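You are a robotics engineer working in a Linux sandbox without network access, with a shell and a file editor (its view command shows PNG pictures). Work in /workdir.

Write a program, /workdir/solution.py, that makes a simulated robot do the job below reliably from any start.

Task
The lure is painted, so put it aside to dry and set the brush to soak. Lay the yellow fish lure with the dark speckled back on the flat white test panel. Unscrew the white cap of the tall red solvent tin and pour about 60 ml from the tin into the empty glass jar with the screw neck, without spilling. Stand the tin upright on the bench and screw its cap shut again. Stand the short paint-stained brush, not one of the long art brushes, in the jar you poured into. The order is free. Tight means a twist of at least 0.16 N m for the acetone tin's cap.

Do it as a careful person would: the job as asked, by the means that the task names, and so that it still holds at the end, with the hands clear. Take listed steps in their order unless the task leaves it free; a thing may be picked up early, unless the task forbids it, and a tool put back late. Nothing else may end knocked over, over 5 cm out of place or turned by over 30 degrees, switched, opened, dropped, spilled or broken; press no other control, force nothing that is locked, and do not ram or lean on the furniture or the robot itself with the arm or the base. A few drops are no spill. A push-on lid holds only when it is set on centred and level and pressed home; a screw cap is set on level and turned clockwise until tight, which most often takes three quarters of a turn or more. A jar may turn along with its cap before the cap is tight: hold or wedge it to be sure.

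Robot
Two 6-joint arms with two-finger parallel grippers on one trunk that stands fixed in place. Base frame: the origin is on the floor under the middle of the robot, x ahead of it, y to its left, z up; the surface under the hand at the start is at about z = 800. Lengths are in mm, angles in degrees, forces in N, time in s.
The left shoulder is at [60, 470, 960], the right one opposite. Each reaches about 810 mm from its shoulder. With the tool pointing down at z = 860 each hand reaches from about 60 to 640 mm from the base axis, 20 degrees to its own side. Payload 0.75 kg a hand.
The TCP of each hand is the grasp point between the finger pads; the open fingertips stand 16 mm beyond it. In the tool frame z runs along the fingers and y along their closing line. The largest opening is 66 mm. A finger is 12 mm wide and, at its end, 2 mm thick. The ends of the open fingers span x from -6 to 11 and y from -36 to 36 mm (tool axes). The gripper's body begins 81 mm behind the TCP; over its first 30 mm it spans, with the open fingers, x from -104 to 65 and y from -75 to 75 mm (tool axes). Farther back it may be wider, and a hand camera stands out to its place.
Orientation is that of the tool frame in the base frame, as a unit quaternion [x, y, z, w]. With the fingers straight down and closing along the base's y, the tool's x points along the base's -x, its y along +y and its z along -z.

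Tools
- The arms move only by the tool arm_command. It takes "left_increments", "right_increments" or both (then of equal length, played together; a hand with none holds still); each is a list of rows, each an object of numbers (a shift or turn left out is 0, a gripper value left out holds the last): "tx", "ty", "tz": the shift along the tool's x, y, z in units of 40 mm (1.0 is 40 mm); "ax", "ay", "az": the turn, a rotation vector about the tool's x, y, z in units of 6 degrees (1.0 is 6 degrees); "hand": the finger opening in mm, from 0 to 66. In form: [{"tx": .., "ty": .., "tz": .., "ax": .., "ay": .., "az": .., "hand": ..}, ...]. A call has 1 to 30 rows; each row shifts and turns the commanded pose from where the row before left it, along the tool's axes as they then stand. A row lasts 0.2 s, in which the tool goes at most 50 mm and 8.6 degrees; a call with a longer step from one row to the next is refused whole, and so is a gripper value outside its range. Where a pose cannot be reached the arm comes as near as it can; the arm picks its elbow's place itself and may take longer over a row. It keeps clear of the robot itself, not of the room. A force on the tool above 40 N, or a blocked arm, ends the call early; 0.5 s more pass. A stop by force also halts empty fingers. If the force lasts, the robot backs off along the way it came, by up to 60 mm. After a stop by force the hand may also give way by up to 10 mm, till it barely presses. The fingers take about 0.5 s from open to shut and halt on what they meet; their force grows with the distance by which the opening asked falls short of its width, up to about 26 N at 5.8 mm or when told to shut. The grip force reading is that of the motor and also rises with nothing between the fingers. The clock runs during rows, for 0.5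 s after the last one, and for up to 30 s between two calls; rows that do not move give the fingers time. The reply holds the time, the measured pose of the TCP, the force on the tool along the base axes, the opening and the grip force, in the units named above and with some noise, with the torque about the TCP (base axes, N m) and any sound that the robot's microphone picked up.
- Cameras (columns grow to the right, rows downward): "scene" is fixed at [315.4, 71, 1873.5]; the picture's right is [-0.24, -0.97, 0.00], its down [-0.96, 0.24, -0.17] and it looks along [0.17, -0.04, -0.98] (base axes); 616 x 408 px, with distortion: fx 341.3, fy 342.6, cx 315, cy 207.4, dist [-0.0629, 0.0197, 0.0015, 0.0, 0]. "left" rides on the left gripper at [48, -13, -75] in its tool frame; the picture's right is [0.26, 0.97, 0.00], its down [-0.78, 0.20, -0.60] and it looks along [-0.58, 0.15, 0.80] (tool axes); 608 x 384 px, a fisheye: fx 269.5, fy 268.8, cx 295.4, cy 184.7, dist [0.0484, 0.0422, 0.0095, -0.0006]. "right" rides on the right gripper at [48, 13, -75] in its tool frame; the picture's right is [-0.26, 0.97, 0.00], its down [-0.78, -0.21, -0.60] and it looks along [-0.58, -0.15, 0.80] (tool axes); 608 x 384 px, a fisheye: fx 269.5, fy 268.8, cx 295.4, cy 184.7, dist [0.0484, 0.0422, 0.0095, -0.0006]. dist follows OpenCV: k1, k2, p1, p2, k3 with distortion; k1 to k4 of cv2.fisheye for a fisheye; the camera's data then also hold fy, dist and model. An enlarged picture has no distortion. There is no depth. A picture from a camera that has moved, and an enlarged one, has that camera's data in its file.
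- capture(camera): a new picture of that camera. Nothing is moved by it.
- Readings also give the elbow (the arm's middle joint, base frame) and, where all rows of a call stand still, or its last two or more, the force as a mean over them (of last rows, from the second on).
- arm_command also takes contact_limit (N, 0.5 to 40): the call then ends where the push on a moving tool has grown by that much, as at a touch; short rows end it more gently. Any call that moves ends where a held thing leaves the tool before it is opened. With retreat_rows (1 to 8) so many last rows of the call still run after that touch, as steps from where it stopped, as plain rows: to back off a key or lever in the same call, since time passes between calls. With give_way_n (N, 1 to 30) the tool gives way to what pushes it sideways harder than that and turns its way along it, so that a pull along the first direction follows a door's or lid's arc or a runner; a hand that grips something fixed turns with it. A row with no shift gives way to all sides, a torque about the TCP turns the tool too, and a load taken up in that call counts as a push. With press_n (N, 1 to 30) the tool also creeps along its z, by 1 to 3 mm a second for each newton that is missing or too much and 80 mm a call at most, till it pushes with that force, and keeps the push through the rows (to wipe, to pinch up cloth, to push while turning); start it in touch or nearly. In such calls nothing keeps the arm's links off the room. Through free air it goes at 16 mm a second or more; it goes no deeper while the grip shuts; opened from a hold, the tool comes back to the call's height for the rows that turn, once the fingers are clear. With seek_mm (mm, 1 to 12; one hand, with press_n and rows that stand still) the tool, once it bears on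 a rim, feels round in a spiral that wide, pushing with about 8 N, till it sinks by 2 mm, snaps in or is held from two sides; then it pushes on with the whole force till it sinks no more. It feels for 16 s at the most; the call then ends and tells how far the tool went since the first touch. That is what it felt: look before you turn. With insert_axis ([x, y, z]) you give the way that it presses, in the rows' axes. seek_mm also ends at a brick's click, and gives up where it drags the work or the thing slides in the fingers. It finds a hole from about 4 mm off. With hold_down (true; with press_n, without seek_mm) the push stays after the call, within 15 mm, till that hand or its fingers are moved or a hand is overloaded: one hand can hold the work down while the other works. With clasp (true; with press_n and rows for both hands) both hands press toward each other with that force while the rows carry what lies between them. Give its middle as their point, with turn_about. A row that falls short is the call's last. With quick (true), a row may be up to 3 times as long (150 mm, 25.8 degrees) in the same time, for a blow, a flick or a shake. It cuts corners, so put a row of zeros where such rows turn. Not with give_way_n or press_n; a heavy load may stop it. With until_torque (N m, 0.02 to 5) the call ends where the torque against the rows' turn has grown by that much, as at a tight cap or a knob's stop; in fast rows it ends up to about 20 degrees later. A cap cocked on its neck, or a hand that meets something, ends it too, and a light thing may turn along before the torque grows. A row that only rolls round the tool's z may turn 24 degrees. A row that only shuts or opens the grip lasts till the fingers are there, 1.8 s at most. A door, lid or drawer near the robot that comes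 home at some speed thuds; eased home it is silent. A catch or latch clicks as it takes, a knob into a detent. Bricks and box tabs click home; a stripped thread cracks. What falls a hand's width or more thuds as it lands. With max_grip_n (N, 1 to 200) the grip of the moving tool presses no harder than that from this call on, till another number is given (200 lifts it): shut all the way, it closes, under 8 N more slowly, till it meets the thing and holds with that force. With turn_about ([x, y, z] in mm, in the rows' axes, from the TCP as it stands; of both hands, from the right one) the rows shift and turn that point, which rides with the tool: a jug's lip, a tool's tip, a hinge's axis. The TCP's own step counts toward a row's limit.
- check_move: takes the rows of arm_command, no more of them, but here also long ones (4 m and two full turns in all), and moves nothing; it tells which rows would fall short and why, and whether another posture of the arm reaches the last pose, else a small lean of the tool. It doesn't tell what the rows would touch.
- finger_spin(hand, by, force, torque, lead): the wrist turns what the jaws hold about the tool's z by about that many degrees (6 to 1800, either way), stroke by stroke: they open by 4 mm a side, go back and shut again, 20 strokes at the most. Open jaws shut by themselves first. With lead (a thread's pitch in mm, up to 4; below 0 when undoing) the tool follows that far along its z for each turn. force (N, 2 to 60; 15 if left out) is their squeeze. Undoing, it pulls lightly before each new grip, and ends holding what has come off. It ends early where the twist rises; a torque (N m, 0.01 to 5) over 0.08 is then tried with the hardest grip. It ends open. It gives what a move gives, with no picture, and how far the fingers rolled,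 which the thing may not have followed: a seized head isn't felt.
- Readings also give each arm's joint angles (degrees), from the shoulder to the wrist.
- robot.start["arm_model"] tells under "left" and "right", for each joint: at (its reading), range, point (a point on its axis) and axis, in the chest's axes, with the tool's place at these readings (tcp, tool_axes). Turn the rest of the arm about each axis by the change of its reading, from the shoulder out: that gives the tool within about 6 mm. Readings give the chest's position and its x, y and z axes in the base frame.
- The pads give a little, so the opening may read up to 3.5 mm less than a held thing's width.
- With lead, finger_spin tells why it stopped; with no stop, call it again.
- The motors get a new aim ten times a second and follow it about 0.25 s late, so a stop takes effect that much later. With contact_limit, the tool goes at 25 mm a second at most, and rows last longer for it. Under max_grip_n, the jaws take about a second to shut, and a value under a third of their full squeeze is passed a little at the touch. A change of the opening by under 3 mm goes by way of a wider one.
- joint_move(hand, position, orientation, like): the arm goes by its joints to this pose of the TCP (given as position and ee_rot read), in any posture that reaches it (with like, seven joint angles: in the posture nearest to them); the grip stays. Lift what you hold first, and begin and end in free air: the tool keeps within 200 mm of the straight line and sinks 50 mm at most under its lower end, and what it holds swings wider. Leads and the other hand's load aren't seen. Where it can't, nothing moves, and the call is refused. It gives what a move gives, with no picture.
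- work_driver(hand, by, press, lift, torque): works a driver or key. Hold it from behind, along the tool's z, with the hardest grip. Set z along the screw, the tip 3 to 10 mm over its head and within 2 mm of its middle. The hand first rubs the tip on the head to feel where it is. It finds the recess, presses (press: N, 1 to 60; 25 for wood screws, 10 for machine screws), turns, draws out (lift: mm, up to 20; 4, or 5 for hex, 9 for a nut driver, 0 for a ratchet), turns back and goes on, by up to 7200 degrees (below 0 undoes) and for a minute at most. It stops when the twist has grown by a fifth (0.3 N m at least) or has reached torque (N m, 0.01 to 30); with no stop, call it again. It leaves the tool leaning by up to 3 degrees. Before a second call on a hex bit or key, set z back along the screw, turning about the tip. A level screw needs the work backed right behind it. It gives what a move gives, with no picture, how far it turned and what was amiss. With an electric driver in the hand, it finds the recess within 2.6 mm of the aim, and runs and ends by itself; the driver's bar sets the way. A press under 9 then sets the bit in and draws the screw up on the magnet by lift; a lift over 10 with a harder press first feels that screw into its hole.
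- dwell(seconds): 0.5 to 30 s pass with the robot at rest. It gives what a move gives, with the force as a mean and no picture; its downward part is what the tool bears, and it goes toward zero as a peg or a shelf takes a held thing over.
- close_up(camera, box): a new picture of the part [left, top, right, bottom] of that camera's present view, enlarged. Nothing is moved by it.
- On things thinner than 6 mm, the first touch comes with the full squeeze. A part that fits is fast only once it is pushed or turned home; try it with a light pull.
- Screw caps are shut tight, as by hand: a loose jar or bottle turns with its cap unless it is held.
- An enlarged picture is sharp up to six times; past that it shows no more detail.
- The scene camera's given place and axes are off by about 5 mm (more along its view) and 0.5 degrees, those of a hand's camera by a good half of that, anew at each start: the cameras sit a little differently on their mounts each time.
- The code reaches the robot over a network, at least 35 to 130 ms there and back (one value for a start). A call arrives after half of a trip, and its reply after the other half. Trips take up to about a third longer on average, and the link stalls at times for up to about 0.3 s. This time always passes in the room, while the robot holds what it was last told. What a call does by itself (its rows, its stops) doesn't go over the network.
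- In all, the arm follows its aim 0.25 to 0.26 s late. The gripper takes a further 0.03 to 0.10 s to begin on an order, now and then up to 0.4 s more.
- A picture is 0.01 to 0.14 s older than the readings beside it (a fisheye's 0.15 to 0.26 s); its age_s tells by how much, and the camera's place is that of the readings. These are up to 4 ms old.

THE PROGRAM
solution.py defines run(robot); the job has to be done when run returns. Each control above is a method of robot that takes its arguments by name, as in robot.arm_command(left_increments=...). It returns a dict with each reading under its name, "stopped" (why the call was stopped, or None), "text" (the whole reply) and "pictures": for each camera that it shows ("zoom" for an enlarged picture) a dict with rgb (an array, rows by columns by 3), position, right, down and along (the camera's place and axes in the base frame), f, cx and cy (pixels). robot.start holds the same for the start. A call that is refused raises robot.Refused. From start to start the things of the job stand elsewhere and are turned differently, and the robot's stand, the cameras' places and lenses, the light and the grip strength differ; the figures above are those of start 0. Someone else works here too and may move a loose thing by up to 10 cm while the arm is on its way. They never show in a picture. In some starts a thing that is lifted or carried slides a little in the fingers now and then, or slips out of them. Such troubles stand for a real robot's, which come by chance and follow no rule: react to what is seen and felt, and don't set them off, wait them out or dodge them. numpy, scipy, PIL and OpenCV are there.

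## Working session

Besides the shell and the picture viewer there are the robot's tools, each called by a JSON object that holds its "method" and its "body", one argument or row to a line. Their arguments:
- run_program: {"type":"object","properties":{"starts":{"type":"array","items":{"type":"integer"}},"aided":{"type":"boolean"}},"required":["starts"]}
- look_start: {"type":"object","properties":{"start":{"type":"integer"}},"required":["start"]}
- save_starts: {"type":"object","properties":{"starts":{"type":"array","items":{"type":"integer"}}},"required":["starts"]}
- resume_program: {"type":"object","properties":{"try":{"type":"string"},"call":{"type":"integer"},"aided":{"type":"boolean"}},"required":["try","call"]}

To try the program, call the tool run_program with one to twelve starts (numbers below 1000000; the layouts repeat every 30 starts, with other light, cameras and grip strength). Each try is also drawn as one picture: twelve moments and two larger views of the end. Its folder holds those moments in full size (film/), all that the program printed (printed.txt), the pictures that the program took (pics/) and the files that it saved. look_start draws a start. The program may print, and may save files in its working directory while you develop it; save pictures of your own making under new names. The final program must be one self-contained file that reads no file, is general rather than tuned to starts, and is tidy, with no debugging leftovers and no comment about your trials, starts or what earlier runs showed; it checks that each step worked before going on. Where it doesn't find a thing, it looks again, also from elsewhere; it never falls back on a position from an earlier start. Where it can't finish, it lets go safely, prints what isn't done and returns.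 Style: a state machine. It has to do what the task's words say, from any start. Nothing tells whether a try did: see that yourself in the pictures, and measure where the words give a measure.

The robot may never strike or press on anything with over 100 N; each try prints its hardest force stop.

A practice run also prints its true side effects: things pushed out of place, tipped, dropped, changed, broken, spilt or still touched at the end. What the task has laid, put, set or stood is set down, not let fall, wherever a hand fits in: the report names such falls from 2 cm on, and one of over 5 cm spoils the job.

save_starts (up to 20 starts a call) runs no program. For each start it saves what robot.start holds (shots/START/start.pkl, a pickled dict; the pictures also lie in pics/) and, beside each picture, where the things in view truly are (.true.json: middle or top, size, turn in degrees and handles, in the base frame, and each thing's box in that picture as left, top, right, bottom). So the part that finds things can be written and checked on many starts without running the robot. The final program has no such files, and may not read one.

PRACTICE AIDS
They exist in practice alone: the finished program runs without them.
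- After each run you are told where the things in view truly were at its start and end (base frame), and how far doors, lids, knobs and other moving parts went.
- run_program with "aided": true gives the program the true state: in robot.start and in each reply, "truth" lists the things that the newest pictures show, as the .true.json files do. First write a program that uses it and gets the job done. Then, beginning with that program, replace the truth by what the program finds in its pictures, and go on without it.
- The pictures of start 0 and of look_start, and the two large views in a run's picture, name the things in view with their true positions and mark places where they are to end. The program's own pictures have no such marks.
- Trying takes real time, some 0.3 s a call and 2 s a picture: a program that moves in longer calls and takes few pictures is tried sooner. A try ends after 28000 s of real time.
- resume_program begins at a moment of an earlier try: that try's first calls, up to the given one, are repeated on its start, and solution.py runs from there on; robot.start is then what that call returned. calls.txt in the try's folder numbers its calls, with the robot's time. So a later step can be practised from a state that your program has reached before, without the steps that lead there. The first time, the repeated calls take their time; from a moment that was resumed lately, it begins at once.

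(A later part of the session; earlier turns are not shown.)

```bash
cd /workdir && cat src/20_arm.py src/30_space.py
```

```text
# ---------------------------------------------------------------- arms and cameras

class Link:
    """The robot, with its newest readings."""

    def __init__(self, robot):
        self.robot, self.readings, self.arms = robot, robot.start, []

    def call(self, name, **arguments):
        try:
            reply = getattr(self.robot, name)(**arguments)
        except self.robot.Refused as refusal:
            raise Trouble(f"{name} was refused: {refusal}") from refusal
        if "t" in reply:
            self.readings = reply
        if reply.get("stopped"):
            for arm in self.arms:
                arm.resync()
        return reply


class Arm:
    """One arm, commanded in true poses: it allows for zero errors, sag and friction."""

    def __init__(self, link, rig, side):
        self.link, self.rig, self.side, self.chain = link, rig, side, rig.chains[side]
        self.drift = np.zeros(6)    # the way each joint last moved, -1 to 1
        self.bias = np.zeros(6)     # lag that the friction model leaves unexplained
        self.held = None            # the name of the thing in the hand
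        self.hold = pose()          # its pose in the tool frame
        self.firm = 0.0             # the least opening at which it can still be there
        self.resync()
        link.arms.append(self)

    def reading(self, name):
        return self.link.readings[f"{self.side}_{name}"]

    @property
    def width(self):
        return self.reading("grip_width")

    @property
    def q(self):
        return np.delete(np.array(self.reading("joint angles"), float), 2)

    @property
    def read(self):
        return pose(self.reading("position"), Rotation.from_quat(self.reading("ee_rot")).as_matrix())

    @property
    def T(self):
        """The true pose of the tool."""
        return self.rig.tool(self.side, self.q, self.read)

    @property
    def load(self):
        """The pose of the thing in the hand."""
        return self.T @ self.hold

    def holding(self):
        return bool(self.held) and self.width > self.firm

    def check_hold(self):
        if not self.holding():
            raise Trouble(f"the {self.side} hand has lost its load")

    def forward(self, q):
        return self.chain.forward(q + self.rig.offsets(self.side))

    def facing(self, point):
        return bearing(point - self.chain.shoulder)

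    def solve(self, T, near=None):
        """The joint readings at which the tool truly has this pose."""
        q = self.chain.solve(T, near)
        return None if q is None else q - self.rig.offsets(self.side)

    def order(self, q, drift):
        """The joint angles to ask for, so that joints that move this way come to rest at q."""
        elbow, wrist, T = self.chain.frames(q)
        out = unit(at_height(wrist - self.chain.shoulder, 0))
        r_elbow, r_wrist, r_tool = (np.array([elbow, wrist, T[:3, 3]]) - self.chain.shoulder) @ out
        load = 2.0 if self.held == "tin" else 0.0
        shoulder = 0.0035 * r_wrist + 0.002 * r_tool + 0.0006 * load * r_tool
        forearm = 0.0003 * load * (r_tool - r_elbow)
        sag = np.array([0, 0.585 * shoulder - 0.14, 0.25 + forearm, 0, 0.0012 * (r_tool - r_wrist), 0])
        friction = np.array([0.22, 0.415 * shoulder + 0.02, 0.38, 0.25, 0.3, 0.28])
        return q - sag + friction * drift - self.bias

    def resync(self):
        """After a stop, the robot's commanded pose is near the measured one."""
        self.goal, self.command, self.anchored = self.q, self.read, False

    def jump(self, q):
        """Goes to a posture by the joints."""
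        turned = q - self.q
        self.bias = np.zeros(6)
        self.drift = np.clip(self.drift + turned / 0.3, -1, 1)
        order = self.order(q, self.drift)
        T = self.chain.forward(order)
        reply = self.link.call("joint_move", hand=self.side, position=T[:3, 3].tolist(),
                               orientation=Rotation.from_matrix(T[:3, :3]).as_quat().tolist(),
                               like=np.insert(order, 2, 0).tolist())
        self.rig.moved(self.side, turned)
        if reply["stopped"]:
            raise Trouble(f"the {self.side} arm was {reply['stopped']}")
        self.goal, self.command, self.anchored = q, T, True

    def rows(self, rows, **options):
        """Plays any number of rows; gives why they were stopped, or None."""
        for first in range(0, len(rows), 30):
            increments = {f"{self.side}_increments": rows[first:first + 30]}
            stopped = self.link.call("arm_command", **increments, **options)["stopped"]
            if stopped:
                return stopped
        if "press_n" in options:
            self.resync()
        return None

    def follow(self, postures, rest=0):
        """Passes through postures, one a row, and rests for some rows."""
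        rows, begin = [], self.goal
        for index, q in enumerate(postures):
            drift = np.clip(self.drift + (q - self.goal) / 0.12, -1, 1)
            self.bias = self.bias * (drift * self.drift >= 0)
            orders = [self.order(q, drift)]
            if index == 0 and abs(drift - self.drift).max() > 1:
                orders.insert(0, self.order(self.goal, 0.85 * drift + 0.15 * self.drift))
            for order in orders:
                origin, target = self.command, self.chain.forward(order)
                distance, turn = gap(origin, target)
                count = int(max(distance / 48, turn / 8.4)) + 1
                for i in range(count):
                    T = between(origin, target, (i + 1) / count)
                    step = untwist(inverse(self.command) @ T) / [40, 40, 40, 6, 6, 6]
                    rows.append(dict(zip(("tx", "ty", "tz", "ax", "ay", "az"), step.tolist())))
                    self.command = T
            self.goal, self.drift = q, drift
        rows += [{"tx": 0.0}] * rest
        self.rig.moved(self.side, self.goal - begin)
        stopped = self.rows(rows)
        if stopped:
            raise Trouble(f"the {self.side} arm was {stopped}")

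    def roll(self, by, step, lead=0.0, **options):
        """Turns the tool about its z by step degrees a row, going lead mm along it for each turn."""
        count = int(abs(by) / step) + 1
        self.command = self.command @ twist([0, 0, lead * by / 360, 0, 0, by])
        self.goal = self.solve(self.forward(self.goal) @ twist([0, 0, lead * by / 360, 0, 0, 0]), self.goal)
        self.goal[5] += self.chain.sign * by
        return self.rows([{"az": by / count / 6, "tz": lead * by / 360 / count / 40}] * count, **options)

    def line(self, poses, step, turn, begin=None):
        """Postures along straight lines through poses; None if the arm can't follow them."""
        q = self.goal if begin is None else begin
        A, postures = self.forward(q), []
        for B in poses:
            distance, turned = gap(A, B)
            count = int(max(distance / step, turned / turn)) + 1
            for i in range(count):
                last, q = q, self.solve(between(A, B, (i + 1) / count), q)
                if q is None or abs(q - last).max() > 45:
                    return None
                postures.append(q)
            A = B
        return postures

    def move(self, *poses, speed=100.0, spin=35.0, rest=0):
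        """Goes through poses in straight lines, at speed mm/s and spin degrees/s at most."""
        postures = self.line(poses, 0.2 * speed, 0.2 * spin)
        if postures is None:
            raise Trouble(f"the {self.side} arm can't follow its line")
        self.follow(postures, rest)

    def nudge(self, T):
        """A short step to T that allows for the lag that the joints show now."""
        q = self.solve(T, self.goal)
        if q is None:
            raise Trouble(f"the {self.side} arm can't reach")
        way = np.sign(q - self.q) * (abs(q - self.q) > [0.1, 0.1, 0.1, 0.2, 0.2, 0.5])
        self.drift = np.where(way, way, self.drift)
        self.bias = self.bias + self.order(self.q, self.drift) - self.chain.solve(self.command, self.q)
        self.bias = np.where(way * self.bias > 0.15, way * 0.15, np.clip(self.bias, -2, 2))
        self.goal = self.q
        self.follow(np.linspace(self.q, np.where(way, q, self.q), 3))

    def settle(self, T, within=2.0, tries=3):
        """Corrects by the readings till the tool rests at T."""
        for _ in range(tries):
            if gap(self.T, T)[0] > within:
                self.nudge(T)

    def sink(self, T, speed=70.0):
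        """Comes down to T from above, correcting on the way."""
        self.move(shifted(T, 9 * UP), speed=speed)
        self.nudge(T)

    def touch(self, step, depth):
        """Goes down in steps, by depth at most, till the tool stays behind or meets a force."""
        begin, height, force = self.forward(self.goal), self.T[2, 3], self.reading("contact_force")[2]
        for down in np.arange(step, depth, step):
            try:
                self.move(shifted(begin, -down * UP))
            except Trouble:
                return
            behind = self.T[2, 3] - height + down
            if behind > 4 or (behind > 0.7 and self.reading("contact_force")[2] > force + 10):
                return

    def ease(self, lean=0.0):
        """Stops pushing and stays; ready to follow upward (lean 1) or downward (-1)."""
        rising = np.sign(self.solve(shifted(self.T, 5 * UP), self.q) - self.solve(self.T, self.q))
        self.goal, self.bias, self.drift = self.q, np.zeros(6), lean * rising * [0, 1, 1, 0, 0, 0]
        if not self.anchored:
            with suppress(Trouble):
                return self.jump(self.q)
        self.follow([self.goal])

    def grip(self, opening, force=200):
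        """Sets the fingers; gives the opening that they come to."""
        self.rows([{"hand": float(min(opening, 66))}, {"tx": 0.0}], max_grip_n=force)
        return self.width


class Eyes:
    """Takes pictures and gives them their true camera poses."""

    def __init__(self, link, rig, arms):
        self.link, self.rig, self.arms = link, rig, arms
        self.latest = {name: View(picture) for name, picture in link.readings["pictures"].items()}

    def place(self, camera, view):
        view.T = self.rig.camera(camera, self.arms[camera].q if camera in self.arms else None, view)
        return view

    def look(self, camera, learn=True):
        view = self.place(camera, View(self.link.call("capture", camera=camera)["pictures"][camera]))
        view.marks = self.rig.learn(camera, self.arms[camera].q, view) if learn and camera in self.arms else 0
        self.latest[camera] = view
        return view

    def zoom(self, camera, points):
        """An enlarged picture of points, from where the camera last looked; None if out of view."""
        whole = self.place(camera, self.latest[camera])
        pixels = whole.project(np.reshape(points, (-1, 3)))
        size = np.array(whole.rgb.shape[1::-1])
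        low, high = np.clip(pixels.min(0), 0, size), np.clip(pixels.max(0) + 1, 0, size)
        if (high - low).min() < 12:
            return None
        reply = self.link.call("close_up", camera=camera, box=np.r_[low, high].astype(int).tolist())
        return self.place(camera, View(reply["pictures"]["zoom"]))
# ---------------------------------------------------------------- room to move

POSTS = {   # things on the bench as upright cylinders: x, y, radius, height
    "lure": [[-62, 0, 24, 25], [-25, 2, 25, 25], [10, 2, 24, 25], [45, 0, 18, 22], [72, 0, 16, 20]],
    "panel": [[x, y, 26, 4] for x in (-30, 30) for y in (-18, 18)],
    "brush": [[x, 0, 12, 7] for x in range(-48, 49, 24)],
    "tin": [[0, 0, 26, 148], [0, 0, 16, 175]],
    "jar": [[0, 0, 36, 82], [0, 0, 31, 100]],
    "cup": [[0, 0, 23, 42]],
}
BALLS = {   # things in a hand as balls: x, y, z, radius
    "lure": [[-76, -2, 10, 12], [-50, 0, 10, 17], [-15, 2, 10, 21], [20, 0, 10, 17], [50, 0, 10, 12], [78, 0, 10, 10]],
    "brush": [[x, 0, 3, 6] for x in range(-54, 55, 18)],
    "tin": [[0, 0, z, 28] for z in (16, 45, 75, 100, 128)] + [[0, 0, 160, 17]],
    "cap": [[0, 0, -10, 18]],
}
FINGER = np.array([[2, 2, 11, 5], [2, 4, -3, 8], [1, 8, -22, 12], [0, 12, -45, 18], [0, 12, -68, 24]])
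GRIPPER = [[0, y, -100, 30] for y in (-52, -18, 18, 52)] + [[-86, 0, -118, 36], [0, 0, -145, 38]]


def placed(T, balls):
    balls = np.array(balls, float)
    return np.column_stack([apply(T, balls[:, :3]), balls[:, 3]])


def apart(balls, others):
    return (norm(balls[:, None, :3] - others[:, :3]) - balls[:, 3:] - others[:, 3]).min()


def cheapest(options, what):
    """Of pairs of a cost and a choice, the best choice."""
    cost, choice = min(options, key=lambda option: option[0], default=(np.inf, None))
    if cost == np.inf:
        raise Trouble(f"there is no way to {what}")
    return choice


class Space:
    """Knows where things stand, and finds ways past them."""

    def __init__(self, arms):
        self.arms, self.things = arms, {}

    def clearance(self, balls, ignore=()):
        least = np.inf
        for name, T in self.things.items():
            if name not in ignore:
                posts = np.array(POSTS[name.split()[0]], float)
                side = norm(balls[:, None, :2] - posts[:, :2] @ T[:2, :2].T - T[:2, 3]) - posts[:, 2]
                over = balls[:, 2:3] - BENCH - posts[:, 3]
                distance = np.where((side > 0) & (over > 0), np.hypot(side, over), np.maximum(side, over))
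                least = min(least, (distance - balls[:, 3:]).min())
        return least

    @staticmethod
    def body(arm, q, opening=None, load=None):
        """Balls round the hand and forearm, and balls round the fingers and their load."""
        elbow, wrist, T = arm.chain.frames(q + arm.rig.offsets(arm.side))
        forearm = np.column_stack([np.linspace(wrist, elbow, 6), np.full(6, 42)])
        hand = placed(T, GRIPPER + [[50, 13 * arm.chain.sign, -85, 21]])
        finger = FINGER + [0, (arm.width if opening is None else opening) / 2, 0, 0]
        ends = [placed(T, finger), placed(T, finger * [1, -1, 1, 1])]
        name, hold = load or (arm.held, arm.hold)
        if name:
            ends.append(placed(T @ hold, BALLS[name]))
        return np.vstack([hand, forearm]), np.vstack(ends)

    def room(self, arm, q, ignore=(), opening=None, load=None):
        """The least distance to the things, and that of the hand's body to the bench."""
        hand, ends = self.body(arm, q, opening, load)
        return min(self.clearance(hand), self.clearance(ends, ignore), (hand[:, 2] - hand[:, 3]).min() - BENCH)

    def strain(self, arm, poses, **hand):
        """How awkward or tight these poses are; infinite if one of them can't be taken."""
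        q, worst = None, 0.0
        for T in poses:
            last, q = q, arm.solve(T, q)
            if not arm.chain.easy(q) or (last is not None and abs(q - last).max() > 120):
                return np.inf
            room = self.room(arm, q, **hand)
            if room < 5:
                return np.inf
            lacks = np.maximum([25 - room, 25 - abs(q[4]), 0.7 * (65 - q[2]), q[2] - 148, 0.2 * (abs(q[5]) - 150)], 0)
            worst = max(worst, (lacks ** 2).sum() / 10)
        return worst

    def margins(self, arm, postures):
        """The room along a way, with the bench and the other arm."""
        other = next(a for a in self.arms.values() if a is not arm)
        obstacle = np.vstack(self.body(other, other.q))
        rooms = []
        for q in postures:
            balls = np.vstack(self.body(arm, q))
            rooms.append(min(self.clearance(balls), apart(balls, obstacle), (balls[:, 2] - balls[:, 3]).min() - BENCH))
        return np.array(rooms)

    def rise(self, arm):
        """Goes straight up as far as it takes to get the hand and its load clear."""
        options = []
        for lift in range(0, 141, 20):
            T = shifted(arm.T, lift * UP)
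            q = arm.solve(T, arm.q)
            if q is not None:
                options.append((lift / 100 - min(15, self.margins(arm, [q])[0]), T))
        T = cheapest(options, "get clear")
        if gap(T, arm.T)[0] > 1:
            arm.move(T, speed=70)

    def go(self, arm, q):
        """Takes the arm to a posture by its joints, over what is in the way."""
        def way(first, second):
            stops = [arm.goal, arm.goal - [0, first, 0, 0, 0, 0], q - [0, second, 0, 0, 0, 0], q]
            postures = []
            for a, b in zip(stops, stops[1:]):
                fine = [arm.forward(c) for c in np.linspace(a, b, 9)]
                distance, turn = 8 * np.max([gap(A, B) for A, B in zip(fine, fine[1:])], 0)
                count = np.ceil(max(distance / (30 if arm.held else 44), turn / 8, abs(b - a).max() / 12))
                postures += list(np.linspace(a, b, int(count) + 1)[1:])
            return postures or [q]

        if q is None:
            raise Trouble(f"the {arm.side} arm can't reach")
        self.rise(arm)
        needed = min(30, self.margins(arm, [arm.goal, q]).min() - 3)
        for lifts in [(0, 0), (8, 0), (0, 8), (8, 8), (18, 8), (8, 18), (18, 18), (30, 18), (18, 30), (40, 40)]:
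            postures = way(*lifts)
            if self.margins(arm, postures).min() >= needed:
                arm.bias = np.zeros(6)
                arm.follow(postures, rest=1)
                if not arm.anchored or abs(arm.q - q).max() > 6:
                    arm.jump(q)
                    arm.follow([], rest=1)
                return
        raise Trouble(f"the {arm.side} arm finds no way")

    def carry(self, arm, T, low):
        """Takes the load to the tool pose T without tipping it, at the tool height low or above."""
        for lift in (0, 45, 105):
            poses = [pose(at_height(end[:3, 3], max(low + lift, end[2, 3])), end) for end in (arm.T, T)]
            postures = arm.line(poses + [T], 20, 6)
            if postures and min(self.room(arm, q) for q in postures) >= min(12, self.room(arm, arm.q) - 3,
                                                                            self.room(arm, postures[-1]) - 3):
                arm.bias = np.zeros(6)
                arm.follow(postures, rest=1)
                return
        raise Trouble(f"the {arm.side} arm finds no way for its load")
```

```bash
cd /workdir && sed -n 320,392p src/40_job.py; cat src/15_vision.py src/16_gauge.py
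```

```text
        if self.left.held and not opened:
            self.release(self.left, 50)
        self.park(self.left)
        self.let_go_of_tin()
        foot = (self.things["tin"] if opened else self.locate("tin"))[:3, 3]
        options = []
        for turn in range(-60, 61, 10):
            cost, T = self.tin_grip(foot, turn, 45, 122)
            options += [self.tin_grip(foot, turn), (cost + 45, T)]
        T = cheapest(options, "take hold of the tin")
        tin, steep = flat(foot, bearing(T[:3, 2])), T[2, 2] < -0.5
        grip = inverse(tin) @ T
        arm.grip(66)
        self.space.go(arm, arm.solve(backed(T, 90)))
        tin = self.tin_ahead(tin)
        arm.move(backed(tin @ grip, 56), speed=70, rest=1)
        tin = self.tin_ahead(tin)
        arm.settle(backed(tin @ grip, 54), 2.5)
        arm.move(tin @ grip, speed=50)
        arm.settle(tin @ grip, 1.5)
        self.clasp(arm, "tin", tin, 43, 55)
        arm.hold[1, 3] = 0.0
        self.stands = [foot]
        if steep or self.cap_strain(foot) > 6:
            self.ground_tin()
        else:
            arm.touch(3, 7)
        return "take_tin" if steep else "uncap"

    def leave_tin(self):
        """Takes both hands off the tin, and sees whether it stands with its cap on."""
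        if self.left.held and not self.cap_is_off():
            self.release(self.left, 50)
        self.park(self.left)
        self.let_go_of_tin()
        self.withdraw(self.left)
        self.locate("tin")
        self.done.add("tin")
        return "pick_brush"


class CapSteps(TinSteps):
    """The left hand works the cap, while the right hand holds the tin on the bench."""

    screwed = np.inf    # how far the cap has been turned since it was set on

    def over_cap(self, top, wrist):
        """The left tool's pose straight over a point, with its wrist rolled that far."""
        q = self.left.solve(pose(top, aim(self.left.facing(top), 90)))
        if q is None:
            raise Trouble("the left hand can't reach the cap")
        return self.left.forward(np.r_[q[:5], wrist])

    def cap_top(self, near, within):
        """Where the left camera sees the middle of the cap's top."""
        sight = Sight(self.eyes.look("left"))
        match = sight.fit(edge(*circle(15.1, 0, 60)), pose(near), [within, within, 7, 0, 0, 0], FINE, 13)
        if match.part < 0.5:
            raise Trouble("the cap is not where it should be")
        return match.T[:3, 3]

    def grip_cap(self, wrist, lean):
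        """Takes a fresh, centred grip on the cap, with the wrist rolled that far; gives its height."""
        arm = self.left
        self.right.check_hold()
        top = apply(self.right.load, CAP_TOP + 2 * UP)
        self.release(arm, 50)
        if norm(arm.T[:3, 3] - top) < 20:
            top = at_height(arm.T[:3, 3], min(arm.T[2, 3] + 2, top[2] + 5))
            arm.move(pose(top + 6 * UP, arm.T), speed=40)
            arm.roll(arm.chain.sign * (wrist - arm.q[5]), 22)
            arm.follow([], rest=1)
        else:
# ---------------------------------------------------------------- finding things
#
# A thing's look is a list of probes. Each probe is a pair of points in the thing's frame whose
# log colours should differ in a given way. The points of a pair move apart with a tolerance.

BRIGHT, RED, BLUE = np.array([[0.3, 0.4, 0.3], [1, -1, 0], [-0.5, -0.5, 1]])
WARM, ANY = np.array([[1.5, -0.5, 0], [0, 0, 0]])
COARSE, FINE = (2.5, 1.5, 1.0, 0.8), (1.5, 1.0, 0.6, 0.4)   # tolerances for the rounds of a fit


def probes(inside, inward, outside, outward, colour):
    return np.stack(np.broadcast_arrays(inside, inward, outside, outward, colour), -2).astype(float)


def edge(points, normals, colour=ANY):
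    return probes(points, -normals, points, normals, colour)


def stripe(points, normals, half, colour):
    return np.vstack([probes(points, 0, points + s * half * normals, s * normals, colour) for s in (1, -1)])


def patch(inside, outside, colour):
    return probes(inside, 0, outside, 0, colour)


def circle(radius, z, count, first=0.0, span=360.0):
    normals = heading(first + (np.arange(count) + 0.5) * span / count)
    return radius * normals + z * UP, normals


def curve(xs, ys, z, side):
    """Points of a flat curve, with normals to its left (side 1) or right (side -1)."""
    points = np.stack(np.broadcast_arrays(xs, ys, float(z)), -1)
    return points, side * np.cross(UP, unit(np.gradient(points, axis=0)))


def lure_look():
    xs = [-80, -70, -55, -35, -15, 0, 20, 40, 60, 78]
    belly = curve(xs, [-4.5, -10.5, -16.5, -18.5, -19, -18.5, -16.5, -12.5, -9, -5], 10, -1)
    flank = curve(xs, [2.5, 7, 9.5, 12, 12.5, 12, 10, 6, 4, 2.5], 16, 1)
    back = curve(xs, [3, 10.5, 15, 19.5, 22.5, 21.5, 17, 11.5, 8, 5], 10, 1)
    ends = np.array([[-83, -2, 10], [83, 0, 10]]), np.array([[-1.0, 0, 0], [1, 0, 0]])
    return np.vstack([edge(*belly, 3 * WARM), edge(*flank, 5 * RED)[1:-1], edge(*back, 4 * WARM)[:1],
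                      edge(*ends, 4 * WARM), edge(*ends, 4 * WARM),
                      patch(belly[0] - 6 * belly[1], back[0] + 6 * back[1], -4 * BLUE)[1::2]])


def panel_look():
    xs, ys = np.linspace(-44, 44, 6), np.linspace(-32, 32, 6)
    sides = curve(xs, 38, 4, 1), curve(xs, -38, 4, -1), curve(-50.5, ys, 4, 1), curve(50.5, ys, 4, -1)
    return np.vstack([edge(*side, 4 * BRIGHT) for side in sides])


def brush_look():
    handle = curve([-54, -46, -38, -30, -20, -10, 18, 26, 46, 54], 0, 3, 1)
    ends = np.array([[-58.5, 0, 3], [58.5, 0, 3]]), np.array([[-1.0, 0, 0], [1, 0, 0]])
    stain = curve([2, 4, 6, 8], 0, 3, 1)[0]
    bristles = np.array([[x, y, 3] for x in (50, 54) for y in (-3, 3)])
    return np.vstack([stripe(*handle, np.array([[2.5]] * 8 + [[4.5]] * 2), -2.5 * WARM),
                      edge(*ends, -2.5 * WARM), edge(*ends, -2.5 * WARM),
                      patch(stain, stain - [12, 0, 0], 3 * RED), patch(stain, stain + [16, 0, 0], 3 * RED),
                      patch(bristles, bristles * [-1, 1.5, 1], -2.5 * BRIGHT)])


def tin_look():
    return np.vstack([edge(*circle(15.4, 175, 24), 4 * BRIGHT),
                      patch(circle(8, 175, 12)[0], circle(42, 175, 12)[0], 2 * BRIGHT)])


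def flanks(radius, heights, distance, colour=ANY):
    """The outline of an upright cylinder, seen from that distance along its x axis."""
    sides = heading(np.degrees(np.arccos(radius / distance)) * np.array([1, -1]))
    return np.vstack([edge(radius * sides + z * UP, sides, colour) for z in heights])


def tin_side_look(eye):
    """The tin's outline and red label as seen from the point eye of its frame."""
    distance, arc = norm(eye[:2]), circle(26, 0, 10, -60, 120)[0]
    look = np.vstack([flanks(26, range(20, 125, 10), distance, 3 * RED), flanks(26, range(20, 145, 10), distance),
                      edge(arc + 125 * UP, UP, 3 * RED), edge(arc + 15 * UP, -UP, 3 * RED),
                      patch(arc + 121 * UP, arc + 136 * UP, 3 * RED)])
    look[:, :4] = look[:, :4] @ rot([0, 0, bearing(eye)]).T
    return look


LOOKS = {
    "lure": (lure_look(), 360), "panel": (panel_look(), 180), "brush": (brush_look(), 360),
    "tin": (tin_look(), 0), "jar": (stripe(*circle(29.4, 100, 32), 0.8, -4 * BRIGHT), 0),
    "cup": (edge(*circle(21, 36, 32), 8 * BLUE + 5 * BRIGHT), 0),
}


# A pose, with the mean score of the worse half of the probes (high if the whole thing shows)
# and that of the better half (high if part of it shows).
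Match = namedtuple("Match", "T whole part")


class Sight:
    """Log colours of one or more pictures from one place; later pictures cover earlier ones."""

    def __init__(self, *views):
        self.layers = [(view, np.log(blur(view.rgb.astype(np.float32), 0.7) + 8)) for view in views]
        self.eye = views[0].eye

    def sample(self, points):
        colours, seen = np.zeros(points.shape, np.float32), np.zeros(points.shape[:2], bool)
        for view, image in self.layers[::-1]:
            few = points.reshape(-1, 3)[::1 + points.size // 3001]
            if view.holds(view.project(few)).any():
                more, inside = view.sample(points, image)
                colours[inside & ~seen] = more[inside & ~seen]
                seen |= inside
            if seen.all():
                break
        return colours, seen

    def scores(self, look, poses, tolerance):
        """How well each probe fits at each pose, from -1 to 1; 0 where it is out of view."""
        local = np.vstack([look[:, 0] + tolerance * look[:, 1], look[:, 2] + tolerance * look[:, 3]])
        colours, seen = self.sample(local @ poses[:, :3, :3].transpose(0, 2, 1) + poses[:, None, :3, 3])
        n = len(look)
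        step = colours[:, :n] - colours[:, n:]
        contrast = np.where(look[:, 4].any(-1), (step * look[:, 4]).sum(-1), 2.5 * norm(step))
        return np.tanh(contrast) * (seen[:, :n] & seen[:, n:])

    def fit(self, look, T, spans, tolerances=COARSE, steps=7, trust=0.0, pivot=(0, 0, 0)):
        """The best match within spans (shifts, and turns about pivot, in the thing's frame) of the pose T.

        A match at the end of a span has to beat one at T by the score trust.
        """
        spans, six, whole, part = np.array(spans, float), np.zeros(6), 0.0, 0.0
        weights = trust / (spans + 1e-6) ** 2
        for tolerance in tolerances:
            axes = [np.linspace(-span, span, steps) if span else [0.0] for span in spans]
            sixes = six + np.stack(np.meshgrid(*axes), -1).reshape(-1, 6)
            poses = np.tile(np.eye(4), (len(sixes), 1, 1))
            poses[:, :3, :3] = Rotation.from_rotvec(np.radians(sixes[:, 3:])).as_matrix()
            poses[:, :3, 3] = sixes[:, :3] + pivot - poses[:, :3, :3] @ pivot
            scores = self.scores(look, T @ poses, tolerance)
            best = (scores.mean(1) - sixes ** 2 @ weights).argmax()
            worse, better = np.array_split(np.sort(scores[best]), 2)
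            six, whole, part = sixes[best], max(whole, worse.mean()), max(part, better.mean())
            spans, steps = spans * 2.7 / (steps - 1), 7
        return Match(T @ poses[best], whole, part)

    def scan(self, look, turn, low, high, count):
        """The likeliest poses of a thing that lies on the bench between the corners low and high."""
        cell, tolerance = (2.0, 4.0) if turn else (1.5, 2.5)
        pairs = np.stack([look[:, 0] + tolerance * look[:, 1], look[:, 2] + tolerance * look[:, 3]], 1)
        pad = int(norm(pairs[..., :2]).max() / cell) + 2
        xs, ys = (low[k] + cell * np.arange(-pad, (high[k] - low[k]) // cell + pad + 1) for k in (0, 1))
        shape, planes = (len(xs) - 2 * pad, len(ys) - 2 * pad), {}
        for z in set(pairs[:, 0, 2]):
            colours, seen = self.sample(grid(xs, ys, BENCH + z))
            colours = np.where(seen[..., None], colours, blur(colours, 6, seen))
            for colour in set(map(tuple, look[pairs[:, 0, 2] == z, 4])):
                planes[z, colour] = blur(colours @ np.float32(colour), 0.6 if turn else 0.4)
        best, best_yaw = np.full(shape, -np.inf), np.zeros(shape)
        for yaw in np.arange(0, max(turn, 1), 7.5):
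            total = np.zeros(shape, np.float32)
            offsets = np.round((pairs @ rot([0, 0, yaw]).T)[..., :2] / cell).astype(int) + pad
            for ((i, j), (k, m)), z, colour in zip(offsets, pairs[:, 0, 2], look[:, 4]):
                plane = planes[z, tuple(colour)]
                step = plane[i:i + shape[0], j:j + shape[1]] - plane[k:k + shape[0], m:m + shape[1]]
                total += np.clip(step, -1, 1, out=step)
            best_yaw[total > best] = yaw
            best = np.maximum(best, total)
        peaks = np.argwhere(best == cv2.dilate(best, np.ones((15, 15))))
        peaks = peaks[np.argsort(-best[peaks[:, 0], peaks[:, 1]])[:count]]
        return [pose([xs[i + pad], ys[j + pad], BENCH], rot([0, 0, best_yaw[i, j]])) for i, j in peaks]

    def search(self, name, low, high, count=5):
        """Matches of the named thing, the best first."""
        look, turn = LOOKS[name]
        found = []
        for T in self.scan(look, turn, low, high, count):
            ways = [T, T @ twist([0, 0, 0, 0, 0, 180])] if turn == 360 else [T]
            spans = [6, 4, 0, 0, 0, 6] if turn else [2, 2, 0, 0, 0, 0]
            found.append(max((self.fit(look, way, spans) for way in ways), key=lambda match: match.whole))
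        return sorted(found, key=lambda match: -match.whole)
class Gauge:
    """Reads the depth of the clear liquid from the side, against a picture of the empty jar."""

    FLOOR, BORE, MENISCUS, CELL = 3.5, 33.5, 0.5, 0.25
    ML_PER_MM = np.pi * BORE ** 2 / 1000

    def __init__(self, foot, sight, balls):
        toward = sight.eye - foot
        look = np.vstack([flanks(36, range(8, 44, 3), norm(toward[:2])),
                          edge(circle(self.BORE, self.FLOOR, 24, 120, 120)[0], UP, 6 * BLUE),
                          edge(circle(self.BORE, self.FLOOR, 16, -50, 100)[0], UP),
                          edge(circle(34, 0, 24, -50, 100)[0], UP)])
        T, _, part = sight.fit(look, flat(foot, bearing(toward)), [0, 9, 5, 0, 0, 0], (0.8, 0.6, 0.5), 29)
        if part < 0.6:
            raise Trouble("the jar does not show from the side")
        self.eye = apply(inverse(T), sight.eye)
        y, z = np.meshgrid(np.arange(-42, 42, self.CELL), np.arange(60, -16, -self.CELL))
        self.plane = apply(T, np.stack([0 * y, y, z], -1))
        self.before, self.seen = self.picture(sight, balls)

    def picture(self, sight, balls):
        """The upright picture of the jar, and which parts of it are not behind one of the balls."""
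        colours, seen = sight.sample(self.plane)
        rays = unit(self.plane - sight.eye)
        for ball in balls:
            seen &= norm(np.cross(rays, ball[:3] - sight.eye)) > ball[3] + 8
        return colours, seen

    def along(self, image, first, heights):
        """The image's mean along an arc of the jar's wall, for each height."""
        d = circle(self.BORE, 0, 40, first, 130)[0] + heights[:, None, None] * UP - self.eye
        points = self.eye - d * (self.eye[0] / d[..., :1])
        pixels = np.stack([points[..., 1] + 42, 60 - points[..., 2]], -1) / self.CELL
        return cv2.remap(image, pixels.astype(np.float32), None, cv2.INTER_LINEAR).mean(1)

    def read(self, sight, balls):
        """The ml in the jar; 0 if no surface shows. The surface is greyer than what it hides."""
        now, seen = self.picture(sight, balls)
        both = shrink(seen & self.seen, 6)
        new, old = (np.tanh((blur(image, 1.2) - blur(image, 5)) @ np.float32(BRIGHT) / 0.08) * both
                    for image in (now, self.before))
        x, y = cv2.minMaxLoc(cv2.matchTemplate(new, old[6:-6, 6:-6], cv2.TM_CCORR_NORMED))[3]
        now = np.roll(now, (6 - y, 6 - x), (0, 1))
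        greyer = np.tanh(blur((now - self.before) @ np.float32(BLUE) * both, 2) / 0.2).clip(0)
        fall = blur(np.roll(greyer, -7, 0) - np.roll(greyer, 7, 0), 3) * shrink(both, 10)
        self.before[~self.seen], self.seen = now[~self.seen], self.seen | seen
        depths = np.arange(0, 36, 0.1)
        heights = self.FLOOR + depths + self.MENISCUS
        scores = 2 * self.along(fall, 115, heights) - self.along(fall, -65, heights)
        return self.ML_PER_MM * depths[scores.argmax()] if scores.max() > 0.6 else 0.0
```

```bash
cd /workdir && cat dev/use.py dev/build.py; ls dev; cat dev/harness.py 2>/dev/null; cat dev/st.sh dev/ln.sh; cat dev/sm.py; ls runs | tail -30
```

```text
"""writes solution.py as a harness call: python3 dev/use.py [play arguments]"""
import sys,os
os.system('python3 /workdir/dev/build.py')
open('/workdir/solution.py','w').write("import sys; sys.path.insert(0,'/workdir/dev')\nfrom harness import play\ndef run(robot): play(robot%s)\n"%''.join(','+a for a in sys.argv[1:]))
import glob,sys
src='\n\n'.join(open(f).read() for f in sorted(glob.glob('/workdir/src/*.py')))
open('/workdir/dev/sol.py','w').write(src)
if 'final' in sys.argv: open('/workdir/solution.py','w').write(src)
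__pycache__
base.py
build.py
common.py
data.py
ed.py
exp.py
fit1.py
fric.py
fric2.py
fric3.py
fric4.py
fric5.py
fv.py
gshape.py
harness.py
lev0.py
lev1.py
lev2.py
lev3.py
ln.sh
mont.py
plan0.py
reg0.py
reg1.py
reg_004_start10.pkl
reg_004_start2.pkl
reg_004_start3.pkl
sm.py
sol.py
st.sh
t1.py
t10.py
t11.py
t12.py
t13.py
t2.py
t3.py
t4.py
t5.py
t6.py
t7.py
t8.py
t9.py
use.py
x1.py
x2.py
"""Runs dev/sol.py with logging: out.txt (trace), log.pkl (calls), sNNN_state.pkl (job snapshots), views.pkl"""
import sys; sys.path.insert(0,'/workdir/dev')
import sol, pickle, time, traceback, inspect
from sol import *
np.set_printoptions(precision=1,suppress=True,linewidth=220)
NAMES={'lure':'yellow zander lure','panel':'white test panel','tin':'acetone tin','cap':"acetone tin's cap",'jar':'waste paint jar','brush':'stained paint brush'}
MID={'lure':10,'panel':2,'tin':86,'cap':-9.5,'jar':50,'brush':3}
G=dict(job=None,n=0,truth={},live=False)
def say(*a):
    if G['live']:
        with open('out.txt','a') as f: print(*a,file=f)
def caller(k=2): return '/'.join(f.function for f in inspect.stack(0)[k:k+5][::-1] if f.function not in('call','play','follow','rows','step','work','run','wrap','go_','<genexpr>'))
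class Log:
    def __init__(s,robot): s.r=robot; s.start=robot.start; s.Refused=robot.Refused; s.f=open('log.pkl','wb'); say('0',s.see(robot.start))
    def see(s,r):
        out=''
        for t in r.get('truth',[]):
            for k,v in NAMES.items():
                if t['name']==v:
                    new=[*t['centre'],t['yaw'],t['tilt']]
                    if new!=G['truth'].get(k):
                        out+=' %s%s'%(k,[int(x) for x in new])
                        for A in (G['job'].left,G['job'].right) if G['job'] else ():
                            if A.held==k: out+='e%s'%(np.array(t['centre'])-apply(A.T@A.hold,[0,0,MID[k]])).round().astype(int).tolist()
                    G['truth'][k]=new
        return out.replace(', ',',')
    def __getattr__(s,n):
        def call(**k):
            try: r=getattr(s.r,n)(**k)
            except s.Refused as e: say('REFUSED',n,caller(),e); raise
            G['n']+=1; J=G['job']
            pickle.dump((n,k,{a:b for a,b in r.items() if a!='pictures'},G['n']),s.f); s.f.flush()
            if 't' in r:
                J.link.readings=r; A=J.left if 'left_increments' in k or k.get('hand')=='left' else J.right
                say('  %d %.0f %s %s p%s e%.1f q%s w%.1f F%.0f/%.0f M%.2f/%.2f%s %s'%(G['n'],r['t'],caller(),A.side[0],A.T[:3,3],gap(A.T,A.forward(A.goal))[0],A.q.round().astype(int),A.width,norm(A.reading('contact_force')),A.reading('contact_force')[2],J.left.reading('moment')[2],J.right.reading('moment')[2],s.see(r),' '.join(str(b).replace('; the commanded pose is now the measured one','').replace('stopped in ','') for a,b in r.items() if 'sound' in a or 'heard' in a or (a=='stopped' and b))))
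            else:
                m=s.see(r)
                if m: say('  %d'%G['n'],n,m)
            return r
        return call
def hook(cls,name,after):
    f=getattr(cls,name)
    def wrap(self,*a,**k):
        r=f(self,*a,**k); after(self,r,*a,**k); return r
    setattr(cls,name,wrap)
def keep(self,v,camera,*a,**k):
    if v is None or not G['live']: return
    J=G['job']; who=caller(3)
    if hasattr(v,'marks') and camera!='scene': say('  %d look'%G['n'],who,camera,'marks',v.marks)
    with open('views.pkl','ab') as f: pickle.dump(dict(n=G['n'],who=who,camera=camera,view=v,truth=dict(G['truth']),things=dict(J.things),t=J.link.readings['t'],arms={A.side:dict(T=A.T,hold=A.hold.copy(),held=A.held,q=A.q,w=A.width) for A in (J.left,J.right)}),f)
def fitted(self,m,look,T,*a,**k):
    who=caller(3)
    if G['live'] and 'search' not in who:
        say('    fit',who,'%.2f %.2f'%m[1:],m.T[:3,3],'d',untwist(inverse(T)@m.T))
        with open('fits.pkl','ab') as f: pickle.dump(dict(n=G['n'],who=who,look=look,T=T,m=m,view=self.layers[-1][0]),f)
def searched(self,ms,name,*a,**k):
    if ms: say('    search',name,['%.2f'%m.whole for m in ms[:4]],ms[0].T[:2,3],'%.0f'%bearing(ms[0].T[:3,0]),'err',ms[0].T[:2,3]-G['truth'][name][:2] if name in G['truth'] else '')
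def gauged(self,r,*a,**k):
    if G['live']: R=G['job'].right; say('    GAUGE',[round(float(r),1),0],'tilt %.1f'%angle((R.T@R.hold)[:3,2],UP))
hook(Eyes,'look',keep); hook(Eyes,'zoom',keep); hook(Sight,'fit',fitted); hook(Sight,'search',searched); hook(Gauge,'read',gauged)
_step=Job.step
class Stop(BaseException): pass
def step(self,state):
    rb=self.link.robot; self.link.robot=None
    if G.get('snap',True) and state!='calibrate':
        big=self.overview,self.rig.map
        if G.get('big') is not self.overview: pickle.dump(big,open('big.pkl','wb')); G['big']=self.overview
        self.overview=self.rig.map=None; pickle.dump((self,G['truth']),open('s%03d_%s.pkl'%(G['n'],state),'wb')); self.overview,self.rig.map=big
    self.link.robot=rb
    say('STATE',state,'call',G['n'],'t',self.link.readings['t'],'cpu %.0f'%time.process_time())
    if state==G.get('until'): raise Stop
    try: return _step(self,state)
    except Trouble as e: say('TROUBLE',state,e); raise
    except Exception: say('CRASH',traceback.format_exc()); raise
Job.step=step
def play(robot,snapshot=None,until=None,state=None,fn=None,n=None):
    G['live']=True; G['until']=until; log=Log(robot)
    try:
        if snapshot:
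            d,f=snapshot.split('/'); job,G['truth']=pickle.load(open('/workdir/runs/%s.pkl'%snapshot,'rb')); job.overview,job.rig.map=pickle.load(open('/workdir/runs/%s/big.pkl'%d,'rb'))
            job.link.robot=log; G['n']=int(f[1:4]); G['job']=job
            if 't' in robot.start: job.link.readings=robot.start
            if n: G['n']=n; job.left.resync(); job.right.resync()
            if fn: fn(job)
            else: job.work(state or f[5:])
        else:
            G['job']=Job(log); G['job'].work()
        say('END',G['job'].done,'call',G['n'])
    except Stop: pass
    except Exception: say('CRASH',traceback.format_exc()); print('CRASH')
#!/bin/bash
# st.sh RUN STATE [lines]: the trace from that state on
awk -v s="STATE $2" 'index($0,s){p=1} p' /workdir/runs/$1/out.txt | head -${3:-30} | sed -E 's/ +/ /g; s/\[ /[/g' | cut -c1-${4:-190}
#!/bin/bash
# ln.sh RUN from to [width]
awk -v a=$2 -v b=$3 '/^  [0-9]+ /{n=$1} n>=a && n<=b' /workdir/runs/$1/out.txt | sed -E 's/ +/ /g; s/\[ /[/g; s/ M[-0-9.]+\/[-0-9.]+//' | cut -c1-${4:-190}
"""sm.py NNN [starts]: a short summary of each try of a batch"""
import sys,glob,re,numpy as np
for d in sorted(glob.glob('/workdir/runs/%s_start*'%sys.argv[1]),key=lambda s:int(s.split('start')[-1])):
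    k=d.split('start')[-1]
    if sys.argv[2:] and k not in sys.argv[2:]: continue
    s=open(d+'/out.txt').read(); T={}; ev=[]; E={}
    for l in s.split('\n'):
        for m in re.finditer(r' (lure|panel|tin|cap|jar|brush)\[([-\d,]+)\](e\[([-\d,]+)\])?',l):
            n=m[1]; v=np.array(m[2].split(','),int)
            if n in T and not m[3] and n!='cap' and np.linalg.norm(v[:3]-T[n][:3])>(12 if n!='jar' else 1.5): ev.append('%s MOVED %s %s'%(l.split()[0],n,(v-T[n]).tolist()))
            if m[3]:
                e=np.array(m[4].split(','),int)
                if n in E and 'leave_brush' not in l and np.linalg.norm(e-E[n])>6: ev.append('%s SLID %s %s t%d'%(l.split()[0],n,(e-E[n]).tolist(),v[4]))
                E[n]=e
            else: E.pop(n,None)
            T[n]=v
        if l.startswith(('TROUBLE','CRASH','REFUSED')): ev.append(l[:105])
        if 'force on the tool' in l and not l.startswith('TROUBLE'): ev.append('%s FORCE %s %s'%(l.split()[0],l.split()[2],re.search(r'at (\d+) N',l)[1]))
    g=[(round(float(a)),round(float(b))) for a,b in re.findall(r'GAUGE \[([-\d.]+), [-\d.]+\] tilt ([\d.]+)',s) if float(a)>0]
    end=re.search(r'END (.*)',s)
    print(k,'done',len(re.findall("'",end[1]))//2 if end else 'running','ml',' '.join('%d@%d'%x for x in g[-7:]),'| lure',(T['lure'][:3]-T['panel'][:3]).tolist(),'cap',(T['cap'][:3]-T['tin'][:3]).tolist(),'tilt',T['tin'][4],'brush',(T['brush'][:3]-T['jar'][:3]).tolist(),T['brush'][4])
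    for x in ev[:14]: print('    ',x)
021_start0
021_start1
021_start10
021_start11
021_start12
021_start2
021_start3
021_start4
021_start6
021_start7
021_start8
021_start9
022_start9
023_start9
024_start4
025_start13
026_start13
026_start14
026_start15
026_start16
026_start18
026_start19
026_start20
026_start21
026_start22
026_start23
026_start24
026_start25
jars021.pkl
side021.pkl
```

```bash
cd /workdir && python3 dev/sm.py 026 14 15 20 22 13 18; dev/st.sh 026_start15 pick_brush 45 170
```

```text
13 done 5 ml 26@87 31@88 44@89 52@90 55@90 59@90 61@86 | lure [-7, -3, 12] cap [0, 0, 79] tilt 0 brush [11, 2, 10] 71
     TROUBLE seat_cap the cap has not found the neck
     TROUBLE seat_cap the cap has not found the neck
14 done 3 ml 7@85 24@87 36@88 49@89 60@90 58@85 | lure [-2, 10, 12] cap [-8, 111, -10] tilt 90 brush [-140, 152, -18] 90
     49 SLID lure [7, 2, 0] t2
     98 SLID tin [-4, -4, -3] t4
     158 SLID cap [39, 141, -151] t90
     TROUBLE tighten the left hand has not got the cap
     TROUBLE uncap the left hand has not got the cap
     178 MOVED tin [-17, -55, -60, 74, 57]
     TROUBLE take_tin there is no way to take hold of the tin
     TROUBLE take_tin there is no way to take hold of the tin
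     TROUBLE take_tin there is no way to take hold of the tin
     TROUBLE take_tin there is no way to take hold of the tin
     TROUBLE take_tin there is no way to take hold of the tin
     TROUBLE take_tin there is no way to take hold of the tin
     292 MOVED tin [8, 12, 0, -5, 0]
     TROUBLE pick_brush the right hand has not got the brush
15 done 4 ml 24@87 31@88 44@89 52@90 58@90 57@86 | lure [8, -2, 12] cap [0, 0, 79] tilt 0 brush [-44, 115, -47] 9
     157 SLID cap [6, -3, -4] t0
     TROUBLE pick_brush the right hand has not got the brush
     TROUBLE pick_brush the right hand has not got the brush
     TROUBLE pick_brush the right hand has not got the brush
     TROUBLE pick_brush the right hand has not got the brush
     TROUBLE pick_brush the right hand has not got the brush
     TROUBLE pick_brush the right hand has not got the brush
     TROUBLE pick_brush the right hand has not got the brush
18 done 5 ml 20@87 31@89 50@90 48@86 58@91 66@87 | lure [7, -4, 12] cap [0, 0, 79] tilt 0 brush [-1, 2, 13] 90
     49 SLID lure [-4, -4, 3] t3
     95 SLID cap [5, -5, 0] t0
     97 SLID tin [-7, -2, 0] t1
     143 SLID cap [6, 2, -8] t0
     150 SLID cap [-8, 4, 1] t0
     179 SLID cap [3, -13, 0] t5
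     180 SLID cap [-7, 12, -1] t5
20 done 5 ml 24@87 33@88 46@89 56@90 56@86 | lure [4, -10, 25] cap [0, 0, 79] tilt 0 brush [0, 1, 13] 90
     178 SLID cap [1, -2, 6] t0
     204 MOVED brush [4, -76, 0, -3, 16]
     TROUBLE pick_brush the right hand has not got the brush
22 done 4 ml 19@87 36@89 44@89 51@89 57@90 56@86 | lure [6, 2, 12] cap [0, 0, 79] tilt 0 brush [-213, -220, -47] 18
     208 FORCE pick_brush/clasp/grip 43
     TROUBLE leave_brush the brush does not show in the jar
     TROUBLE pick_brush the brush is nowhere to be seen
     TROUBLE pick_brush the brush is nowhere to be seen
     TROUBLE pick_brush the brush is nowhere to be seen
     TROUBLE pick_brush the brush is nowhere to be seen
     TROUBLE pick_brush the brush is nowhere to be seen
     TROUBLE pick_brush the brush is nowhere to be seen
STATE pick_brush call 197 t 348.2 cpu 38
 search jar ['0.90', '0.00', '0.00', '0.00'] [375.3 -286.9] 0 err [-3.7 -1.9]
 search brush ['0.93', '0.24', '0.00', '0.00'] [332.3 -170.6] 13 err [-2.7 -1.6]
 201 350 pick_brush/grip r p[225.3 -558.7 1110. ] e4.9 q[-28 -31 108 -2 102 0] w29.8 F9/-8 M0.01/0.00 
 202 357 pick_brush/go r p[316.2 -209.3 946.4] e76.6 q[61 -7 130 -49 39 -80] w29.8 F7/7 M0.01/-0.30 
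 203 359 pick_brush/go r p[280.4 -182.7 880.9] e3.1 q[68 2 132 -53 34 -86] w29.8 F5/3 M-0.03/0.16 
 204 look pick_brush right marks 21
 fit pick_brush/confirm/shows 0.83 0.96 [333. -171.8 800. ] d [0.3 -1.3 0. 0. 0. 0.7]
 205 361 sink/move r p[282.5 -183.9 827.8] e2.1 q[67 12 134 -70 28 -67] w29.8 F6/5 M-0.04/-0.25 
 206 362 sink/nudge r p[283.1 -183.9 817. ] e0.5 q[67 13 135 -75 27 -61] w29.8 F5/5 M0.02/-0.25 
 207 363 touch/move r p[283. -184.2 816.5] e0.5 q[67 14 135 -75 27 -61] w29.8 F5/5 M0.00/-0.27 
 208 364 touch/move r p[282.8 -184.4 816.5] e1.4 q[67 14 135 -75 27 -61] w29.8 F5/5 M-0.01/-0.25 
 209 365 touch/move r p[282.8 -184.6 816.3] e2.0 q[67 14 135 -75 27 -61] w29.8 F6/6 M-0.01/-0.21 
 210 366 touch/move r p[282.7 -184.7 816.2] e2.8 q[67 14 135 -75 27 -61] w29.8 F5/5 M-0.01/-0.23 
 211 366 touch/move r p[282.7 -184.8 816. ] e3.5 q[67 14 135 -75 27 -61] w29.8 F5/5 M0.02/-0.20 
 212 367 touch/move r p[282.4 -185.1 815.7] e4.2 q[67 14 135 -75 27 -61] w29.8 F5/5 M0.00/-0.18 
 213 368 pick_brush/ease r p[280.6 -184.9 819.1] e4.1 q[67 13 135 -72 27 -64] w29.8 F7/-7 M-0.02/0.13 
 214 370 pick_brush/clasp/grip r p[280.8 -184.3 819.9] e4.8 q[67 13 135 -72 27 -64] w0.0 F7/-7 M0.00/-0.03 
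 215 371 pick_brush/clasp/grip r p[281. -184.1 820.2] e5.1 q[67 13 135 -72 27 -64] w30.0 F8/-7 M-0.02/-0.02 
TROUBLE pick_brush the right hand has not got the brush
STATE pick_brush call 215 t 370.9 cpu 39
 216 372 rise/move r p[279.5 -183.6 845.2] e5.3 q[67 8 134 -63 29 -75] w30.0 F9/-8 M0.00/0.26 
 217 379 park/go r p[227.5 -558.2 1116.6] e7.4 q[-27 -31 107 -2 103 -64] w30.0 F9/-7 M-0.02/-0.04 
 218 379 park/go r p[227.6 -558.9 1116.3] e7.0 q[-27 -30 107 -2 103 -64] w30.0 F10/-8 M-0.05/-0.01 
 search jar ['0.89', '0.00', '0.00', '0.00'] [375.6 -286.7] 0 err [-3.4 -1.7]
 search brush ['0.92', '0.00', '0.00', '0.00'] [332.6 -170.5] 13 err [-2.4 -1.5]
 222 381 pick_brush/grip r p[227.7 -559. 1116.6] e7.2 q[-27 -30 107 -2 103 -64] w30.0 F8/-6 M0.02/-0.08 
 223 387 pick_brush/go r p[280.9 -180.5 890.2] e7.8 q[68 1 131 -51 36 -88] w30.0 F6/5 M-0.01/-0.16 
 224 look pick_brush right marks 25
 fit pick_brush/confirm/shows 0.84 0.96 [333.5 -171.6 800. ] d [0.7 -1.3 0. 0. 0. 0.6]
 225 390 sink/move r p[283.7 -184.1 833.4] e7.4 q[67 10 134 -68 28 -68] w30.0 F7/6 M-0.02/-0.28 
 226 391 sink/nudge r p[282.5 -185.2 816.4] e1.9 q[67 13 135 -74 27 -63] w30.0 F5/4 M0.02/-0.23 
 227 392 touch/move r p[282.5 -185.4 816.1] e1.9 q[67 14 135 -74 27 -63] w30.0 F6/6 M-0.02/-0.22 
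 228 392 touch/move r p[282.4 -185.6 815.9] e2.2 q[67 14 135 -74 27 -63] w30.0 F6/6 M0.00/-0.24 
 229 393 touch/move r p[282.3 -185.7 815.9] e2.8 q[67 14 135 -74 27 -63] w30.0 F6/5 M-0.02/-0.23 
 230 394 touch/move r p[282.3 -185.9 815.6] e3.3 q[67 14 135 -74 27 -63] w30.0 F5/5 M-0.02/-0.20 
 231 395 touch/move r p[282.2 -186.1 815.4] e3.9 q[67 14 135 -74 27 -63] w30.0 F6/6 M0.00/-0.18 
 232 396 touch/move r p[282.2 -186.2 815.2] e4.5 q[67 14 135 -74 27 -63] w30.0 F6/6 M0.00/-0.18 
 233 397 pick_brush/ease r p[281.2 -188.2 822.7] e8.0 q[67 12 135 -70 28 -67] w30.0 F9/-9 M-0.03/0.22 
 234 398 pick_brush/clasp/grip r p[280.8 -187.9 823.8] e9.1 q[67 12 135 -69 28 -68] w0.0 F8/-8 M-0.02/0.18 
 235 399 pick_brush/clasp/grip r p[281.2 -187.3 824.3] e9.5 q[67 12 135 -69 28 -68] w30.0 F8/-8 M-0.01/0.10 
TROUBLE pick_brush the right hand has not got the brush
STATE pick_brush call 235 t 399.1 cpu 40
 236 400 rise/move r p[279.7 -189. 854.9] e10.9 q[67 6 134 -59 31 -79] w30.0 F9/-9 M-0.01/0.28 
 237 407 park/go r p[226.5 -559.4 1122.7] e13.3 q[-28 -30 106 -2 104 -68] w30.0 F12/-10 M-0.05/0.02 
```

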